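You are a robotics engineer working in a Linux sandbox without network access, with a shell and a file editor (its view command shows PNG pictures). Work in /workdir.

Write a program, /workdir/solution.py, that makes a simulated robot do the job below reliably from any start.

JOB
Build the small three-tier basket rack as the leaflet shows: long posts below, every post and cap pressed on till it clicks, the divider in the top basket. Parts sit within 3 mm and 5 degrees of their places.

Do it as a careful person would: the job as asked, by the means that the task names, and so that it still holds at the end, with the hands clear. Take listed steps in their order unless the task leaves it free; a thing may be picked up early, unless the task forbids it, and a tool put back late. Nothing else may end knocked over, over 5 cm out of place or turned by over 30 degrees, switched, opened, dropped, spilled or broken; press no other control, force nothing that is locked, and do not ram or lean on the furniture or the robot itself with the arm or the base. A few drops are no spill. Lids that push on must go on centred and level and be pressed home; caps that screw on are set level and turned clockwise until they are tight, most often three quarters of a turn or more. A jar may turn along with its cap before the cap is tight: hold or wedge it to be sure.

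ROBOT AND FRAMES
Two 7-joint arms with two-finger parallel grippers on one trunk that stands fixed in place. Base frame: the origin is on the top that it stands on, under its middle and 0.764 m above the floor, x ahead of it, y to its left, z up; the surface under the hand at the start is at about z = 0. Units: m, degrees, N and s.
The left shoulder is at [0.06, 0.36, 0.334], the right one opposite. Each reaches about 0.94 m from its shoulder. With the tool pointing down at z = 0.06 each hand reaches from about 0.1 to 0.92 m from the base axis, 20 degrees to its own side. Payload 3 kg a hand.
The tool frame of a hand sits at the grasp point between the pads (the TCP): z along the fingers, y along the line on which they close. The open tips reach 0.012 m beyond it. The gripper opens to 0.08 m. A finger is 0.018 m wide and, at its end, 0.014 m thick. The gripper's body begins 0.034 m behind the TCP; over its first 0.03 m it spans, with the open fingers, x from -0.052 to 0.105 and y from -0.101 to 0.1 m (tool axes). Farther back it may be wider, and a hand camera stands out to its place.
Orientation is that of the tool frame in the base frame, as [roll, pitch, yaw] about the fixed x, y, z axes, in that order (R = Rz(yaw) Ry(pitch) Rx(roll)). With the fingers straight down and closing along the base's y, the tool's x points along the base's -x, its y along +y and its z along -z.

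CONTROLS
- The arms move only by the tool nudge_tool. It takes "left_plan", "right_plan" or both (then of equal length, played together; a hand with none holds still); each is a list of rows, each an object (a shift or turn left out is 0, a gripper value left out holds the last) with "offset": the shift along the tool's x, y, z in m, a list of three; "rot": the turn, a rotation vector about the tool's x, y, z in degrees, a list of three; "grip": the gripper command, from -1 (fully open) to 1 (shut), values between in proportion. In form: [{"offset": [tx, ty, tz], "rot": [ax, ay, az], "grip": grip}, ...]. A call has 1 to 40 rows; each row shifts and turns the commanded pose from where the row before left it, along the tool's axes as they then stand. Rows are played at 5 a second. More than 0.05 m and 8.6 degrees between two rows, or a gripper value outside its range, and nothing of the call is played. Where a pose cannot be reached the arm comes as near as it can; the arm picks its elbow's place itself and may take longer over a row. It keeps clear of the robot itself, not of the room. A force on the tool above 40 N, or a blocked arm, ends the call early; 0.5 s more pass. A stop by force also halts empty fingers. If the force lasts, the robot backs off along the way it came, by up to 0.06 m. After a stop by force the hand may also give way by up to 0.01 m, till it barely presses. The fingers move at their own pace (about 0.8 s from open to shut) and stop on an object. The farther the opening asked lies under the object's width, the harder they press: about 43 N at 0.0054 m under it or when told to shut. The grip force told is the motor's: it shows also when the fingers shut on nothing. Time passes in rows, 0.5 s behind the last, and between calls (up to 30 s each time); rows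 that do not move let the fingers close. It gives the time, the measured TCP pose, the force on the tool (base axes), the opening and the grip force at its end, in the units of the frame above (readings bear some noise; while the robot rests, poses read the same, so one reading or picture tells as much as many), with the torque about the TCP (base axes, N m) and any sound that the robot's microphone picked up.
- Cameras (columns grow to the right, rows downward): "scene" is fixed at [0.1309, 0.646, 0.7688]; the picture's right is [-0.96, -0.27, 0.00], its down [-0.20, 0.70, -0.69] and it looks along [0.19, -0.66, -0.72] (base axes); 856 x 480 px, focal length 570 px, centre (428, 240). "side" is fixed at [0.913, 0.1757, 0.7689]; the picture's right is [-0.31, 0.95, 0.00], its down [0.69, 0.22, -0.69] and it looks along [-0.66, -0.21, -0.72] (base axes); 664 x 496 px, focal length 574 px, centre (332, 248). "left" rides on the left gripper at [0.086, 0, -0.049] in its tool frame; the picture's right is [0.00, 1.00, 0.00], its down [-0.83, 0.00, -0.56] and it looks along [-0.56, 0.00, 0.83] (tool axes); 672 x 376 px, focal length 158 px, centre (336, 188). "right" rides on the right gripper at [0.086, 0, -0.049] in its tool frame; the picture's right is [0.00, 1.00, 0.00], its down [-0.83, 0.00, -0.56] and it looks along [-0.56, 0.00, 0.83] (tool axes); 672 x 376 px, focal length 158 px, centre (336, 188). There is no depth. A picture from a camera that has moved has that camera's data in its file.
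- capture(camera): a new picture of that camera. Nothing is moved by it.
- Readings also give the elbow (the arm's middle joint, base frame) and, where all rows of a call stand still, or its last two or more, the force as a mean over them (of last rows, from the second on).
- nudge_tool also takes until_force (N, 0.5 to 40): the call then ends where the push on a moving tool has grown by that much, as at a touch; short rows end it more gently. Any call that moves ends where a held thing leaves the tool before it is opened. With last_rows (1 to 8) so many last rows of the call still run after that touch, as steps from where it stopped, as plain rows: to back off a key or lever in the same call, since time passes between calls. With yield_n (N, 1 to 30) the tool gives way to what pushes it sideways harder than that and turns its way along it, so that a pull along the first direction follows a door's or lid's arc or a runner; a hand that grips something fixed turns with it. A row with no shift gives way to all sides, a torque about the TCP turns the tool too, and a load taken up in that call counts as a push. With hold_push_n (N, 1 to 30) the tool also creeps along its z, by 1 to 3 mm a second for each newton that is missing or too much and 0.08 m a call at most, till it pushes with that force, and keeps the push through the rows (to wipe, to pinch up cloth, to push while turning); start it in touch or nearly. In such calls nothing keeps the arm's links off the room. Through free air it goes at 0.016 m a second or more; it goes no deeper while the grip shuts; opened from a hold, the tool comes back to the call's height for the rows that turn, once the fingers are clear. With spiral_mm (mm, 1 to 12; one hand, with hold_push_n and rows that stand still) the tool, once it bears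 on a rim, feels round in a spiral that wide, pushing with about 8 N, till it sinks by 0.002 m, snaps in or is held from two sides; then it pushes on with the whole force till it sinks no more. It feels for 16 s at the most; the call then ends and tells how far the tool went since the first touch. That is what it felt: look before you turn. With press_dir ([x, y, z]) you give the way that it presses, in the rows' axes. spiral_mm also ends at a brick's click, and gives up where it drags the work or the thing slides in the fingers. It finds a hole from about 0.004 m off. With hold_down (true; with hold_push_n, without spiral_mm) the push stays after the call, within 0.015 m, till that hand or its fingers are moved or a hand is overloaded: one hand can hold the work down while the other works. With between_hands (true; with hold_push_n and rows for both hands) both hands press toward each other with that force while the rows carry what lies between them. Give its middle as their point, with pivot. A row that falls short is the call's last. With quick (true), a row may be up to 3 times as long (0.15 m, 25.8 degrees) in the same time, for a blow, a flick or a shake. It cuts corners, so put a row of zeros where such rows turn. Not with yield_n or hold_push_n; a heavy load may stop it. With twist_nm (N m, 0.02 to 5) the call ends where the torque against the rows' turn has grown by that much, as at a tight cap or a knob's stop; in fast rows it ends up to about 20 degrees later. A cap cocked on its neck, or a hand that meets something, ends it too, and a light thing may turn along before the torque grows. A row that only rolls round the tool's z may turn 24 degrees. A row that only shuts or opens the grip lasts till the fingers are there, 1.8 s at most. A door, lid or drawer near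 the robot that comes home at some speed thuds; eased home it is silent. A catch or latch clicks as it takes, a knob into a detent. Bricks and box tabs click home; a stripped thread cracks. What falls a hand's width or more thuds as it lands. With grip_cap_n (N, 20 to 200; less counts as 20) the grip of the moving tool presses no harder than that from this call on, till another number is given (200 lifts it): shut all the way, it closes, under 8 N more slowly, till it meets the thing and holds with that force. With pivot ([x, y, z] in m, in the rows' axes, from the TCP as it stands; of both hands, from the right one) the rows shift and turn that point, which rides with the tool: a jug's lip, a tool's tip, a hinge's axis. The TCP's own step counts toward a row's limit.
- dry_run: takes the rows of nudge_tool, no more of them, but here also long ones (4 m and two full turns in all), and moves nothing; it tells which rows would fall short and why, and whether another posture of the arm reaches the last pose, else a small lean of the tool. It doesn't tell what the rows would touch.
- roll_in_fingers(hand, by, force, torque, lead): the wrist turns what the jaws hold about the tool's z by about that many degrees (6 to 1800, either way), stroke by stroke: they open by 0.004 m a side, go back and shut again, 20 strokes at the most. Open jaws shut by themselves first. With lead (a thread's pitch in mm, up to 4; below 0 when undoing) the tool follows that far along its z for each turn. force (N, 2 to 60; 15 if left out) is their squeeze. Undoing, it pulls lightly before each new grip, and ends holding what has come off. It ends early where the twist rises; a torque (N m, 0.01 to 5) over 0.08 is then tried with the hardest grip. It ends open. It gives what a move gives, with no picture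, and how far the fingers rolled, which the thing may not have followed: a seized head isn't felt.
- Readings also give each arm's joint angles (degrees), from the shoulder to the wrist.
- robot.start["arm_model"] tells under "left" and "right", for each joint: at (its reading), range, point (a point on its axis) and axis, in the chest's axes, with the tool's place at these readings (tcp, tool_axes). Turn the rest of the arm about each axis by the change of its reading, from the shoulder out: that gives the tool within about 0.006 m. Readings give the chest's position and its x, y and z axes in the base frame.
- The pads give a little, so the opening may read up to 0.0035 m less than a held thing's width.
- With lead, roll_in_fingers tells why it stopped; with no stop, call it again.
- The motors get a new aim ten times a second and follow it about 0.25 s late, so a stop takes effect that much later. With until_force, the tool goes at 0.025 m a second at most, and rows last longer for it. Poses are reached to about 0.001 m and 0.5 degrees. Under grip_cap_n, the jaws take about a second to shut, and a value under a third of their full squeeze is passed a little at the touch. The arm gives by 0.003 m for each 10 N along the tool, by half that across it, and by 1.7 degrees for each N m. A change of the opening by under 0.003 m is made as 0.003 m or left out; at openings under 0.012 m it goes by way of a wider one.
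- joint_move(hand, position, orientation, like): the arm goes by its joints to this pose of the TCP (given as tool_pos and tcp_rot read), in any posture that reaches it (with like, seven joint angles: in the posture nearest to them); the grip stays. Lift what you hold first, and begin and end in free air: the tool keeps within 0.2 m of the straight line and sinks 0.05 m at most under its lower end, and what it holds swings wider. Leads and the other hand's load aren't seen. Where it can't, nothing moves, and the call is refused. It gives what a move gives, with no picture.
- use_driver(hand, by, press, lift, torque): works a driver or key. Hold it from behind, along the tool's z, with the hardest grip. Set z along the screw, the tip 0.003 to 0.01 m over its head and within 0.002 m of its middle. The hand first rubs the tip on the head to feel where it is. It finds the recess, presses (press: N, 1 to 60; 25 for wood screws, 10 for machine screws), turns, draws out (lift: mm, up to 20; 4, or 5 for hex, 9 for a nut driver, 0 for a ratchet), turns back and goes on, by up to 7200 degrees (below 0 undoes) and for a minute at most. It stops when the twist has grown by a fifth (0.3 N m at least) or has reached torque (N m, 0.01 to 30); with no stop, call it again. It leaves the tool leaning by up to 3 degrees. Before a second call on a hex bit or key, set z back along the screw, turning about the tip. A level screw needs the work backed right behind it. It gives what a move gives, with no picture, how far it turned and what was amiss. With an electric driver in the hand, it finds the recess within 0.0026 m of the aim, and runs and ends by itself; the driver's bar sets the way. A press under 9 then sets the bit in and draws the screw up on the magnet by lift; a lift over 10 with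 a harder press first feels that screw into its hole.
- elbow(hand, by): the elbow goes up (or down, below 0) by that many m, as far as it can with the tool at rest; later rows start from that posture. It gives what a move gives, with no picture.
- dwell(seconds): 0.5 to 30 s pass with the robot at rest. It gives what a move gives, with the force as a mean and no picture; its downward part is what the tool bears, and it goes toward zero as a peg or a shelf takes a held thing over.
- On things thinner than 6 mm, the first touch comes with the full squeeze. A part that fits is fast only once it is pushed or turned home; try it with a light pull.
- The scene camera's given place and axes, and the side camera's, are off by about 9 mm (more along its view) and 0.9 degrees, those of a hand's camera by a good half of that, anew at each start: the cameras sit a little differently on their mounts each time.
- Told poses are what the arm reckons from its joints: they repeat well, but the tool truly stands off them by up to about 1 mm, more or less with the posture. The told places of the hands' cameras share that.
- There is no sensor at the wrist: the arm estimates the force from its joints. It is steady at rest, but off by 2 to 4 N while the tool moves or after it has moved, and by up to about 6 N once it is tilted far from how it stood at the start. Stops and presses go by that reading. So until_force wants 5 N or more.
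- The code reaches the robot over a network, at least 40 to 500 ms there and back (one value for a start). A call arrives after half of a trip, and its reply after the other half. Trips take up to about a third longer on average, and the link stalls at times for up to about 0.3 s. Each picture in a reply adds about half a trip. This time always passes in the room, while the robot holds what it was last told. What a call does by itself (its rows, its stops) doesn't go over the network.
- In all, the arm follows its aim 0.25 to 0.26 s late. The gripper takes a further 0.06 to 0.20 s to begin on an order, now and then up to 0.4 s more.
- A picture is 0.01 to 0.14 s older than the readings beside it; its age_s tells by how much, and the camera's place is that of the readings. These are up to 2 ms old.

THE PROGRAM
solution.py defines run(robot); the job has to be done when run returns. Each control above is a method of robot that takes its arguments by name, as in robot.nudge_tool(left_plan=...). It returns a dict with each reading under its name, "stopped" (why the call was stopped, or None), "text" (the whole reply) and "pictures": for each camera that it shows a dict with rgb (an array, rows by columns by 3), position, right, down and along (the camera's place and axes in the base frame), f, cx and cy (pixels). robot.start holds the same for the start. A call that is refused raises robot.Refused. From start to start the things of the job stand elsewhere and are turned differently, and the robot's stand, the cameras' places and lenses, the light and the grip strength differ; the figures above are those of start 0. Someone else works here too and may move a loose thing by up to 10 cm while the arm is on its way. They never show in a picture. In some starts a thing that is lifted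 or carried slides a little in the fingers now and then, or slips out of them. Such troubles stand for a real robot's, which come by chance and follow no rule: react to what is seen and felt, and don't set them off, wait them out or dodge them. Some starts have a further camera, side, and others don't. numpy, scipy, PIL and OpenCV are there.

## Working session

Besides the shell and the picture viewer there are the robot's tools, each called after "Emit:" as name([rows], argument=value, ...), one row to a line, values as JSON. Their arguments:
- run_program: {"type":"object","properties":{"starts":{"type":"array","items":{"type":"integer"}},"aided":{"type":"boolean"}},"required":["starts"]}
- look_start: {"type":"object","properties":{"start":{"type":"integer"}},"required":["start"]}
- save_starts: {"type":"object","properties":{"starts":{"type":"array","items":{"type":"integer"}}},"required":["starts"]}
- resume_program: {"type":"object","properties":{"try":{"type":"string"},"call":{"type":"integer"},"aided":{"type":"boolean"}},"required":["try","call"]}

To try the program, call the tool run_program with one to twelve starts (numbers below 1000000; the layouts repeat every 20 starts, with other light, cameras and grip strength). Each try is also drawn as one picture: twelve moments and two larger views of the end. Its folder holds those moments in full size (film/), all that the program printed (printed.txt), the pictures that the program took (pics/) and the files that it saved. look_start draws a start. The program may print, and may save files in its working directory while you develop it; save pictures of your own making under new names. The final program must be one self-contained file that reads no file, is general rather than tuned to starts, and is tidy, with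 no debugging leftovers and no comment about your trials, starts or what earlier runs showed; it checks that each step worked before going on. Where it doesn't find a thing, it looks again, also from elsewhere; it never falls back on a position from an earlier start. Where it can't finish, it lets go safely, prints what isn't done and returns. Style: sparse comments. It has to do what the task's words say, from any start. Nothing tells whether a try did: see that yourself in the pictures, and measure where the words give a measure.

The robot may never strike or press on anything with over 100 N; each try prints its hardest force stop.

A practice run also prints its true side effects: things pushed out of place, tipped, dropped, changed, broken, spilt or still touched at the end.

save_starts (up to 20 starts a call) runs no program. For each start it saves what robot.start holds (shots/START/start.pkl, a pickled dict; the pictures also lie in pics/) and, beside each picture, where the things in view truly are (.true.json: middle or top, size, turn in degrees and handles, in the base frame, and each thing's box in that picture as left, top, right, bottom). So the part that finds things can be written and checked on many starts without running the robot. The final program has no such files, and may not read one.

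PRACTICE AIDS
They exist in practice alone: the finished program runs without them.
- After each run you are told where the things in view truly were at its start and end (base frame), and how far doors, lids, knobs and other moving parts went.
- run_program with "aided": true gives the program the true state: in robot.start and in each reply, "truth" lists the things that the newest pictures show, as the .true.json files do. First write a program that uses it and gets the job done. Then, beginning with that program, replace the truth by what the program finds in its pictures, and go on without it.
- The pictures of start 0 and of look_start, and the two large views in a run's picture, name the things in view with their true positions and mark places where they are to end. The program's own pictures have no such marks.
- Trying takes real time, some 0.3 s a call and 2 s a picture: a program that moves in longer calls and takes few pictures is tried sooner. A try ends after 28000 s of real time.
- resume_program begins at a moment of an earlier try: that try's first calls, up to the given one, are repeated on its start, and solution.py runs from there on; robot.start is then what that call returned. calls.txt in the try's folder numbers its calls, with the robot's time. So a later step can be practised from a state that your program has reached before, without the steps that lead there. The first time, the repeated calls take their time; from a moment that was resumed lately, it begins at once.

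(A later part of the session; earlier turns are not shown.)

```bash
cd /workdir; sed -n 1,330p src/f_job.py
```

```text
GRIPPED = {'long post': 0.0148, 'short post': 0.0148, 'cap': 0.0177, 'basket': 0.003, 'footed basket': 0.003,
           'divider': 0.003}
ENTRY = {'long post': PEG, 'short post': SPIGOT - BOSS, 'cap': SPIGOT - BOSS, 'basket': SPIGOT, 'divider': 0.030}
SEARCH = [(0, 0), (0, 0), (1.2, 0), (-1.2, 0), (0, 1.0), (0, -1.0), (2.4, 0), (-2.4, 0)]
SEATED = {'long post': 0.005, 'short post': 0.005, 'cap': 0.005, 'basket': 0.0025, 'divider': 0.003}
ATTEMPTS, SIDE_MOVES = 10, 12


class Job:
    def __init__(self, robot):
        self.link = Link(robot)
        self.world = World([Arm(self.link, 'left'), Arm(self.link, 'right')])
        self.arm = self.helper = self.held = self.hold = self.grasped = self.spot = self.trying = None
        self.tours, self.side_moves, self.errand = 0, Counter(), False

    # Getting about

    def park(self, arm):
        rest = pose((0.40, 0.62 * arm.side, 0.5), pointing(30 * arm.side))
        way = self.route(arm, rest, arm.opening) if self.world.board else None
        arm.move(way[0] if way else raised(arm.aim, max(0.36 - arm.aim[2, 3], 0.001)))
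        for goal in way[1:-2] if way else ():
            arm.cross(goal)
        arm.cross(rest)
        # With the shoulder square, the other hand can come closest to it.
        arm.take_posture(arm.solve([rest], arm.joints + arm.joints[0] * np.array([-1, 0, 1, 0, 0, 0, 0]))[0][0])

    def use(self, arm):
        """Makes this the working arm, with the other one out of the way."""
        for other in (self.helper, self.arm):
            if other not in (arm, None):
                self.park(other)
        self.arm, self.helper = arm, None

    def load(self):
        """The box round the held part, in the tool's axes."""
        if self.held:
            corners = apply(self.hold, self.held.shape.vertices)
            return corners.min(0), corners.max(0)
        return None

    def route(self, arm, goal, opening):
        """Up, across and down to the goal, by the lowest way that has room; None if there is none."""
        start, load = arm.aim, self.load() if arm is self.arm else None
        room = self.world.room(self.held, more=[a.skin(a.T) for a in (self.arm, self.helper) if a not in (arm, None)])
        under = np.vstack([box(*b) for b in HAND + finger_boxes(opening) + [load] if b])
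        step = difference(goal, start)
        if np.linalg.norm(step[:2]) < 0.012 and np.linalg.norm(step[3:]) < 0.15:
            return [goal]
        lowest = self.world.clearance() - min((under @ T[2, :3]).min() for T in (start, goal))
        middle = (start[:3, 3] + goal[:3, 3]) / 2
        # Near the arms' columns there may be no room to turn, so ways round by the open middle are tried too.
        detours = [[]] + [[pose((x, y, 0), T[:3, :3])] for x, y in ((0.38, middle[1]), (0.38, 0)) for T in (goal, start)]
        levels = np.arange(min(max(min(start[2, 3], goal[2, 3]), lowest), 0.55), 0.56, 0.025)

        def lifted(T):
            poses = [raised(T, max(z - T[2, 3], 0)) for z in levels]
            highest = np.flatnonzero(arm.solve(poses)[3] > 6).max(initial=0)
            return [poses[min(i, highest)] for i in range(len(poses))]

        for stops in (list(stops) for detour in detours for stops in zip(*map(lifted, (start, *detour, goal)))):
            path = [T for A, B in zip(stops, stops[1:]) for T in arm.between(A, B)]
            if np.isfinite(room.strain(arm, path[:-1] or path, opening, load, 0.012)).all():
                return stops + [goal]
        return None

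    def follow(self, way, opening=None):
        arm = self.arm
        for i, goal in enumerate(way):
            if 0 < i == len(way) - 1 and self.world.missing() and goal[2, 3] < arm.aim[2, 3] - 0.01:
                if not arm.descend(goal[2, 3]):
                    raise Trouble('the hand met something on its way down')
            elif len(way) == 1 or np.linalg.norm(difference(goal, arm.aim)) > 0.002:
                (arm.cross if 0 < i < len(way) - 1 else arm.move)(goal, opening=opening)

    def travel(self, goal, opening=None):
        way = self.route(self.arm, goal, self.arm.opening if opening is None else opening)
        if way is None:
            raise Trouble(f'no free way for the {self.arm.name} arm')
        self.follow(way, opening)

    # Looking

    def look(self):
        """A picture of the scene. What is in the hand is measured in it first, and then left out."""
        view, part = self.arm.look(), self.held
        if part:
            self.check_grip()
            part.T = view.tool @ self.grasped
            fit_held(view, part, self.world.parts)
            self.hold = inverse(view.tool) @ part.T
            view.free *= view.uncovered(part.hulls, 4)
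        return view

    def look_from(self, poses):
        """A picture from the first of the poses that has room; none if none has."""
        opening = self.arm.opening if self.held else 0.08
        strains = self.world.room(self.held).strain(self.arm, poses, opening, self.load(), 0.015)
        for goal, strain in zip(poses, strains):
            way = self.route(self.arm, goal, opening) if strain < 4 and goal[2, 3] > self.world.clearance() else None
            if way:
                self.follow(way, None if self.held else opening)
                return [self.look()]
        return []

    def look_down(self, spot, yaw, pitch=0):
        return self.look_from([pose((*spot[:2], z + 0.08 * bool(self.held)), pointing(yaw, pitch))
                               for z in (0.18, 0.22, 0.27, 0.32, 0.37)])

    def tour(self, arm):
        """Pictures of the board's middle and of the end that is far from this arm; each tour sees it anew."""
        self.use(arm)
        variant = (0, 1, -1)[self.tours // 2 % 3]
        self.tours += 1
        far, middle, near = apply(self.world.board.T, [(0.03 + 0.04 * variant, (0.03 * variant - 0.22) * arm.side, 0),
                                                       (0.02 + 0.04 * variant, 0, 0), (-0.03, 0, 0)])
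        yaws = (np.array([30, -90, -210]) + 30 * variant) * arm.side
        stops = [(far, yaw) for yaw in yaws] + [(middle, yaw) for yaw in yaws[::-1]] + [(middle, 0, 30), (near, 0, -15)]
        return [view for stop in stops for view in self.look_down(*stop)]

    def first_survey(self):
        """Finds the board and the baskets, and calibrates both hand cameras on them."""
        world, views = self.world, []
        for arm in world.arms:
            self.park(arm)
        self.use(world.arms[0])
        for y in (0.2, 0.0, -0.2):
            self.arm.cross(pose((0.38, y, 0.38), pointing(0, 25)), opening=0.08)
            views.append(self.arm.look())
        learn_wood(self.arm.camera, views)
        world.board = Board(views)
        for arm in world.arms:
            seen = self.tour(arm)
            learn_wood(arm.camera, seen)
            views += seen
        spots = [T for T in basket_spots(views, 0.057) if world.board.margin(T[:3, 3]) > -0.03]
        if len(spots) < 3:
            raise Trouble('not all baskets are in sight')
        baskets, cameras = [Part('basket', T) for T in spots[:3]], [arm.camera for arm in world.arms]
        fit([Body([b], (10, 10, 4, 0.5, 0.5, 5)) for b in baskets], views, baskets, (12, 12, 8, 8, 5, 5, 3, 2), cameras)
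        baskets.sort(key=lambda b: -b.T[2, 3])
        baskets = [standing(kind, b.T) for kind, b in zip(('footed basket', 'basket', 'basket'), baskets)]
        fit([resting(b) for b in baskets], views, baskets, (3, 2, 2), cameras)
        if min(share(baskets, [v for v in views if v.camera is c], baskets) for c in cameras) < 0.55:
            raise Trouble('the hand cameras do not agree about the baskets')
        for view in views:
            view.grade()
        world.board = Board(views)
        world.board.find_leaflet(views, unhidden(views, baskets))
        world.rack, world.loose = baskets[:1], baskets[1:]
        world.loose += find_standing(views, world.board, world.parts, world.missing())
        world.note_holders()
        self.find(views)

    def track_rack(self, views, reaches=(5, 3, 2, 2), tilt=0.25):
        """Measures the rack's place; tells how well it shows there."""
        rack = self.world.rack
        level = standing('footed basket', rack[0].T).T @ inverse(rack[0].T)
        for part in rack:
            part.T = level @ part.T
        fit([Body(rack, (4, 4, 0.5 + tilt, tilt, tilt, 2))], views, self.world.parts, reaches)
        return share(rack, views, self.world.parts)

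    def refind_rack(self, views):
        """Measures the rack, and looks whether it has been moved if it shows badly; False if it is nowhere."""
        world, rack = self.world, self.world.rack
        top = max((p for p in rack if p.shape.pink), key=lambda p: p.T[2, 3])
        best = self.track_rack(views), [p.T for p in rack]
        shape, was = [inverse(top.T) @ p.T for p in rack], rack[0].T
        for spot, spin in product(basket_spots(views, top.T[2, 3]) if best[0] < 0.6 else (), spins('basket')):
            if not any(p.covers(spot[:3, 3]) for p in world.loose if p is not self.held):
                for part, T in zip(rack, shape):
                    part.T = spot @ spin @ T
                sure, moved = self.track_rack(views, reaches=(8, 5, 3, 2)), difference(rack[0].T, was)
                sure -= 0.3 * np.linalg.norm(moved[:2]) + 0.01 * abs(moved[5])
                if sure > max(best[0], 0.4):
                    best = sure, [p.T for p in rack]
        for part, T in zip(rack, best[1]):
            part.T = T
        return best[0] > 0.35

    def update(self, views):
        """Measures the known parts anew and forgets those that are gone; False if the rack does not show."""
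        world = self.world
        for part in [p for p in world.loose if p is not self.held]:
            close, part.cleared_at = nearest(views, part.middle, 8), None
            fit([resting(part)], close, world.parts, (4, 2, 2))
            if absent([part], close, world.parts, 0.4):
                world.loose.remove(part)
        if not self.refind_rack(views):
            return False
        for part in [p for p in world.rack if p.kind == world.to_do[0][0] and p.kind in ROUND and not p.clicked]:
            if absent([part], nearest(views, part.middle, 8), world.parts):
                world.detach(part)
        return True

    def find(self, views):
        """Finds the missing parts, and counts to the rack any that sits in an open place."""
        world, known = self.world, len(self.world.loose)
        world.loose += find_standing(views, world.board, world.parts, world.missing())
        world.loose += find_fallen(views, world.board, world.parts, world.missing())
        for part in world.loose[known:]:
            self.sight(part, views)
            self.adopt(part)

    def sight(self, part, views):
        """Settles how a part lies, from these pictures and the earlier ones of it."""
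        part.sightings = nearest(part.sightings + views, part.middle, 6)
        if part.kind == 'cap':
            right_way_up(part, part.sightings, self.world.parts)
        bed(part, part.sightings, self.world.parts)

    def adopt(self, part):
        kind, slots = self.world.to_do[0]
        for place in [T @ spin for T in slots for spin in spins(kind)] if part.kind == kind else ():
            if apart(kind, self.world.rack[0].T @ place, part.T) < SEATED[kind]:
                self.world.attach(part, place)
                return True
        return False

    def look_round(self):
        """Pictures from three sides of the spot under the hand."""
        board = self.world.board.T
        here = apply(board, np.clip(apply(inverse(board), self.arm.T[:3, 3]), (-0.03, -0.25, 0), (0.05, 0.25, 0)))
        return [view for yaw in (30, -90, -210) for view in self.look_down(here, yaw * self.arm.side)]

    def survey(self, unsure=None):
        """Looks round from where the hand is, and all over if something is missing."""
        world = self.world
        if not world.rack:
            return self.first_survey()
        views = self.look_round()
        if unsure:
            world.loose.remove(unsure)
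        rack_shows = self.update(views)
        if rack_shows and world.missing():
            self.find(views)
        if (not rack_shows or world.missing()) and not self.held:
            views += [view for arm in sorted(world.arms, key=lambda a: a is not self.arm) for view in self.tour(arm)]
            self.update(views)
            self.find(views)
            if not self.update(views):
                raise Trouble('the rack is not to be found')

    # Taking and setting

    def approach(self, move):
        """Brings the fingers over a part and measures it from there."""
        arm, part, world = move.arm, move.part, self.world
        self.use(arm)
        for _ in range(3):
            goal, was = part.T @ move.grasp.T, part.T
            self.trying = goal
            self.travel(raised(goal, part.span[1] + 0.026 - goal[2, 3]), move.grasp.opening)
            view = arm.look()
            fit([resting(*world.group(part))], [view], world.parts, (6, 4, 2, 2))
            if absent(world.group(part), [view], world.parts):
                raise Trouble(f'the {part.kind} is no longer where it was')
            if part.kind == 'cap' and (part.fallen or part.sightings):
                self.recheck(part, view)
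            if apart(part.kind, part.T, was) < 0.005:
                break
        arm.take_posture(arm.solve([arm.T])[0][0])

    def recheck(self, cap, view):
        """Makes sure from close by that a cap has its foot where it seemed to."""
        twin = Part('cap', cap.T)
        right_way_up(twin, [view] + cap.sightings[:3], [p for p in self.world.parts if p is not cap])
        if twin.T[:3, 2] @ cap.T[:3, 2] < 0.8:
            cap.T, self.trying = twin.T, None
            self.sight(cap, [view])
            raise Trouble('the cap lies otherwise than it seemed')

    def seize(self, move):
        """Lowers the fingers round a part and shuts them; returns its pose in the tool's axes."""
        arm, part, goal = move.arm, move.part, move.part.T @ move.grasp.T
        arm.settle(raised(goal, arm.T[2, 3] - goal[2, 3] - 0.008), 0.0008)
        if not arm.descend(goal[2, 3] + arm.aim[2, 3] - arm.T[2, 3]):
            raise Trouble(f'the fingers met something at the {part.kind}')
        arm.settle(goal, 0.0008)
        by_edges = part.kind == 'divider' and part.fallen
        if by_edges:
            arm.sink(0.003, 5, step=0.0005)
        width = DIVIDER_HEIGHT - 0.001 if by_edges else GRIPPED[part.kind]
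        arm.grip(0, 20 if by_edges else 200)
        if not -min(0.003, width / 2) < arm.opening - width < (0.01 if self.errand and part.fallen else 0.002):
            arm.grip(move.grasp.opening)
            raise Trouble(f'the fingers did not shut on the {part.kind} as they should')
        return centred(part.kind, inverse(arm.T) @ part.T, move.grasp.T)

    def take(self, move):
        part, fallen = move.part, move.part.fallen
        self.approach(move)
        self.hold = self.grasped = self.seize(move)
        self.held, self.spot, part.sightings = part, move.spot if self.errand else part.T, []
        move.arm.rise(0.03)
        self.check_grip()
        if fallen:
            self.look()

    def hand_over(self):
        """Passes a post or the divider that was picked up lying to the other hand, which takes its top."""
        giver, part, world = self.arm, self.held, self.world
        self.trying = world.meeting(giver, part, inverse(self.hold))
        self.travel(self.trying)
        self.look()
        move = world.taking_over(giver, giver.T, part, part.T)
        if not np.isfinite(move.cost):
            raise Trouble(f'the other hand cannot get at the {part.kind}')
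        taker, above = move.arm, raised(part.T @ move.grasp.T, 0.06)
        self.arm, self.helper, self.held = taker, giver, None
        try:
            self.travel(above, move.grasp.opening)
            self.hold = self.grasped = self.seize(move)
        except Trouble:
            self.arm, self.helper = giver, taker
            taker.rise(max(above[2, 3] - taker.aim[2, 3], 0.001))
            raise
        finally:
            self.held = part
        self.spot = pose((*self.spot[:2, 3], BOARD_Z))
        giver.grip(giver.opening + 0.025)
        giver.line(giver.aim @ pose(UP * -0.08), step=0.02)
        self.use(taker)
        self.check_grip()

    def gripped(self):
        return self.arm.opening > GRIPPED[self.held.kind] / 2
```

```bash
cd /workdir; sed -n 330,620p src/f_job.py
```

```text
    def check_grip(self):
        kind = self.held.kind
        if not self.gripped():
            raise Trouble(f'the {kind} has left the fingers')
        if 'post' in kind and self.arm.opening < GRIPPED[kind] - 0.003:
            slid = LENGTH[kind] - inverse(self.grasped)[2, 3]
            if slid > 0.001:
                self.hold = self.grasped = self.grasped @ pose(UP * -slid)
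                self.errand = True
                raise Trouble(f'the {kind} has slid down to its spigot')

    def shift(self, move):
        """Slides a loose basket or the rack along the board."""
        arm, handle, by = move.arm, move.part, (move.spot - move.part.T)[:3, 3]
        self.approach(move)
        self.seize(move)
        start = arm.T
        try:
            arm.line(shifted(raised(arm.aim, 0.001), by), step=0.005, until_force=14)
            arm.ease()
        finally:
            for part in self.world.group(handle):
                part.T = shifted(part.T, (arm.T - start)[:3, 3] * (1, 1, 0))
            arm.grip(move.grasp.opening)
        arm.rise(0.05)
        self.survey()

    def roll(self, move):
        """Rolls a part a little way under the shut fingertips."""
        arm, part, by = move.arm, move.part, (move.spot - move.part.T)[:3, 3]
        self.approach(move)
        arm.settle(raised(part.T @ move.grasp.T, 0.005), 0.001)
        if not arm.sink(0.01, 5, step=0.001):
            arm.line(raised(arm.aim, -0.002))
            arm.line(shifted(arm.aim, by), step=0.003, until_force=12)
        arm.rise(0.035)
        self.survey(unsure=part)

    def let_go(self):
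        arm, part = self.arm, self.held
        part.T = arm.T @ self.hold
        arm.ease()
        arm.grip(max(OPENING[part.kind], arm.opening + 0.009))
        self.held = None
        arm.rise(part.span[1] + 0.035 - arm.T[2, 3])

    def put_down(self, spot=None):
        """Puts the held part on the board: at that pose, or wherever there is room, or where it was meant to go."""
        arm, part, world = self.arm, self.held, self.world
        if spot is None:
            spot = world.free_spot(arm, part, inverse(self.hold))[1]
        if spot is None:
            spot = self.spot
        self.trying = spot @ inverse(self.hold)
        self.travel(raised(self.trying, 0.025))
        self.look()
        goal, steady = spot @ inverse(self.hold), lean(spot) < 1 and self.hold[2, 2] < -0.8
        arm.move(raised(goal, 0.02))
        if arm.descend(goal[2, 3] + 0.004):
            arm.sink(0.012, 5, step=0.001)
        self.let_go()
        part.T = settled(part, spot).T
        if not steady:
            return self.survey(unsure=part)
        views = [arm.look()]
        fit([resting(part)], views, world.parts, (6, 4, 2, 2))
        if absent([part], views, world.parts):
            raise Trouble(f'the {part.kind} does not rest where it was left')

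    def hover(self, place, height):
        """Brings the held part that high over its place, with an eye on the rack; tells how well the rack shows."""
        arm, world, hold = self.arm, self.world, self.hold
        bulky = self.held.kind == 'basket'

        def tool(height):
            return raised(world.rack[0].T @ place, height) @ inverse(self.hold)

        def check(views):
            clear = self.track_rack(views)
            if absent(world.rack, views, world.parts, 0.42):
                raise Trouble('the rack is no longer where it was')
            if np.linalg.norm(difference(self.hold, hold)[3:]) > 0.1:
                raise Trouble(f'the {self.held.kind} has swung in the fingers')
            return clear

        if bulky:
            across = (world.rack[0].T[:3, 3] - tool(0)[:3, 3]) * (1, 1, 0)
            check(self.look_from([shifted(tool(height + h), across * k) for k in (1.3, 0.9) for h in (0.045, 0.075)]))
            self.travel(tool(height + 0.03))
            if not arm.descend(tool(height)[2, 3]):
                raise Trouble('the basket met something over the rack')
            self.look()
            return 0.0
        self.travel(tool(height))
        return check([self.look()])

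    def start_on(self, place):
        """Lowers the held part till it has begun to go onto its place on the rack."""
        arm, part, rack = self.arm, self.held, self.world.rack
        entry = ENTRY[part.kind]
        self.trying = rack[0].T @ place @ inverse(self.hold)
        over = max(p.span[1] for p in rack) + 0.012 - (rack[0].T @ place)[2, 3]
        if 'post' in part.kind and over > 0.05:
            self.hover(place, over)
        for offset in SEARCH:
            clear = self.hover(place, entry + 0.016)
            goal = shifted(rack[0].T @ place @ inverse(self.hold), upright(arm.T)[:3, :2] @ offset * 1e-3)
            arm.settle(raised(goal, entry + 0.010), 0.001)
            arm.settle(raised(goal, entry + 0.0035), 0.0004)
            free, hold = arm.push, self.hold
            if arm.sink(0.008, 6, step=0.0006) and arm.push < free + 4:
                # On a miss the rack may tip instead of pushing back, so a picture has to confirm it.
                view = self.look()
                steady = not clear or self.track_rack([view], tilt=3) > 0.7 * clear
                off = difference(part.T, rack[0].T @ place)
                if steady and np.linalg.norm(off[:2]) < 0.003 and off[2] < entry - 0.002 and np.linalg.norm(off[3:5]) < 0.05:
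                    self.hold = hold
                    return
            self.check_grip()
            arm.rise(0.02, step=0.004)
        raise Trouble(f'the {part.kind} does not go on')

    def open_place(self):
        """The easiest open place on the rack for the part as it is held; None if it can be brought to none."""
        world, (kind, slots) = self.world, self.world.to_do[0]
        targets = [world.rack[0].T @ T for T in slots]
        cost, k, spin = world.put(world.room(self.held), self.arm, kind, targets, inverse(self.hold), spare=-0.001)
        return slots[k] @ spin if np.isfinite(cost) and kind == self.held.kind else None

    def mount(self):
        """Brings the held part to one of its open places and pushes it home."""
        arm, part, world = self.arm, self.held, self.world
        kind, clicks, place = part.kind, self.link.clicks, self.open_place()
        if place is None:
            raise Trouble(f'there is no room to set the {kind} as it is held')
        self.start_on(place)
        for _ in range(3):
            left = difference(arm.T @ self.hold, world.rack[0].T @ place)[2]
            if left < SEATED[kind] or arm.push > 12 or arm.sink(left + 0.001, 5, step=0.0015):
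                break
        # The bare footed basket would tip under a push on one corner; its posts are pressed in pairs.
        if kind in ('short post', 'cap') and self.link.clicks == clicks and self.hold[2, 2] < -0.6:
            if not arm.press(30, 0.004) and arm.push < 6:
                raise Trouble(f'the {kind} meets nothing to go onto')
        part.clicked = self.link.clicks > clicks
        self.let_go()
        if kind in ROUND:
            world.attach(part, place)
            views = [arm.look()]
            self.track_rack(views)
            if not part.clicked and absent([part], views, world.parts):
                raise Trouble(f'the {kind} does not stay on')
            return
        views = self.look_round()
        self.track_rack(views)
        part.T = max((part.T, world.rack[0].T @ place), key=lambda T: self.bears_out(part, T, views))
        if self.bears_out(part, part.T, views) < 0.3 or not self.adopt(part):
            world.loose.remove(part)
            raise Trouble(f'the {kind} does not sit in its place')

    def bears_out(self, part, T, views):
        """Fits the part, starting from that pose, and tells how well it shows."""
        part.T = T
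        fit([adrift(part)], views, self.world.parts, (4, 2, 2))
        return share([part], views, self.world.parts)

    def press_pair(self, part):
        """Presses a post or cap home while the other hand holds down the opposite corner."""
        world = self.world
        opposite = max((p for p in world.rack if p.kind == part.kind), key=lambda p: np.linalg.norm(p.middle - part.middle))
        touches = world.touch_both([part, opposite])
        if not touches:
            raise Trouble(f'the hands cannot both get at the {part.kind}s')
        for arm, _, goal in sorted(touches, key=lambda t: t[0] is not self.arm):
            if arm is not self.arm:
                self.arm, self.helper = arm, self.arm
            self.trying = goal
            self.travel(raised(goal, 0.02), 0.0)
        for arm, one, goal in touches:
            arm.settle(raised(goal, 0.004), 0.001)
            if arm.sink(0.008, 5, step=0.001) and arm.push < 3:
                raise Trouble(f'the {one.kind} is not under the fingers')
        for arm, one, _ in touches:
            if not one.clicked:
                one.clicked = arm.press(35, 0.004)
                one.presses += not one.clicked and arm.push > 30
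                arm.ease()
                if one.presses > 1:
                    print(f'A {one.kind} goes no deeper under a firm push, though no click was heard.')
                    one.clicked = True
        for arm, _, _ in touches:
            arm.rise(0.025)
        self.track_rack([self.look()])
        if not (part.clicked and opposite.clicked):
            raise Trouble(f'a {part.kind} did not click')

    def step(self):
        world = self.world
        kind, slots = world.to_do[0]
        if not slots:
            unclicked = [p for p in world.rack if p.kind in ROUND and not p.clicked]
            return self.press_pair(unclicked[0]) if unclicked else world.to_do.pop(0)
        if not self.held:
            move = self.choose()
            self.errand = move.spot is not None
            self.side_moves[len(world.rack)] += self.errand
            if move.slides:
                return self.shift(move) if move.grasp.opening else self.roll(move)
            self.take(move)
            planned = held_as(move.part.kind, move.grasp.T)
            if self.errand and not top_is_free(move.part.kind, planned):
                return self.put_down(move.spot if apart(move.part.kind, self.hold, inverse(planned)) < 0.004 else None)
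        if self.errand:
            self.hand_over()
            self.errand = self.open_place() is None
        return self.put_down() if self.errand else self.mount()

    def choose(self):
        """The next move: strays are seen to and caps cleared away before the rack grows round them."""
        world, (kind, slots) = self.world, self.world.to_do[0]
        aside = self.side_moves[len(world.rack)] < SIDE_MOVES
        strays = world.strays()
        wanted = [p for p in world.loose if p.kind == kind and p not in strays]
        wanted = [p for p in wanted if world.rack[0].covers(apply(p.T, p.shape.skin)).mean() > 0.2] or wanted
        move = (aside and next(filter(None, map(world.rescuing_move, strays)), None)
                or aside and len(slots) == len(CORNERS) and world.clearing_move()
                or world.mounting_move([p for p in wanted if not p.fallen], self.arm)
                or aside and next(filter(None, map(world.rescuing_move, wanted)), None))
        if not move:
            # What was found after a mishap may have been seen wrongly, so it is looked for anew.
            world.loose = [p for p in world.loose if p.kind != kind or not p.sightings]
            raise Trouble(f'no {kind} is within reach')
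        return move

    def back_off(self):
        if self.held and not self.gripped():
            self.world.loose.remove(self.held)
            self.held = None
        for arm in filter(None, (self.helper, self.arm)):
            arm.aim = arm.T
            arm.rise(np.clip(0.3 - arm.T[2, 3], 0.02, 0.04))
        if self.arm:
            self.use(self.arm)

    def recover(self, regrip):
        self.back_off()
        self.survey()
        part = self.held
        if part and part.kind != 'divider' and (regrip or self.errand):
            self.put_down()
            self.survey()

    def build(self):
        world, setbacks = self.world, Counter()
        while world.to_do and setbacks[len(world.rack)] < ATTEMPTS:
            try:
                self.recover(regrip=setbacks[len(world.rack)] % 2 == 0)
                while world.to_do:
                    self.step()
            except (Trouble, self.link.robot.Refused) as trouble:
                print(f'Looking again: {trouble}.')
                setbacks[len(world.rack)] += 1
                if self.trying is not None:
                    world.shunned.append(self.trying)
                self.trying = None

    def finish(self):
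        """Puts down what is still held, takes the hands away and tells what is left undone."""
        for action in (self.back_off, lambda: self.held and self.put_down(), lambda: self.use(None)):
            try:
                action()
            except (Trouble, self.link.robot.Refused) as trouble:
                print(f'While clearing up: {trouble}.')
        left = [f'{kind} ({len(slots) or "not pressed home"})' for kind, slots in self.world.to_do]
        print('Not done: ' + ', '.join(left) + '.' if left else 'The rack is built.')


def run(robot):
    job = Job(robot)
    job.build()
    job.finish()
```

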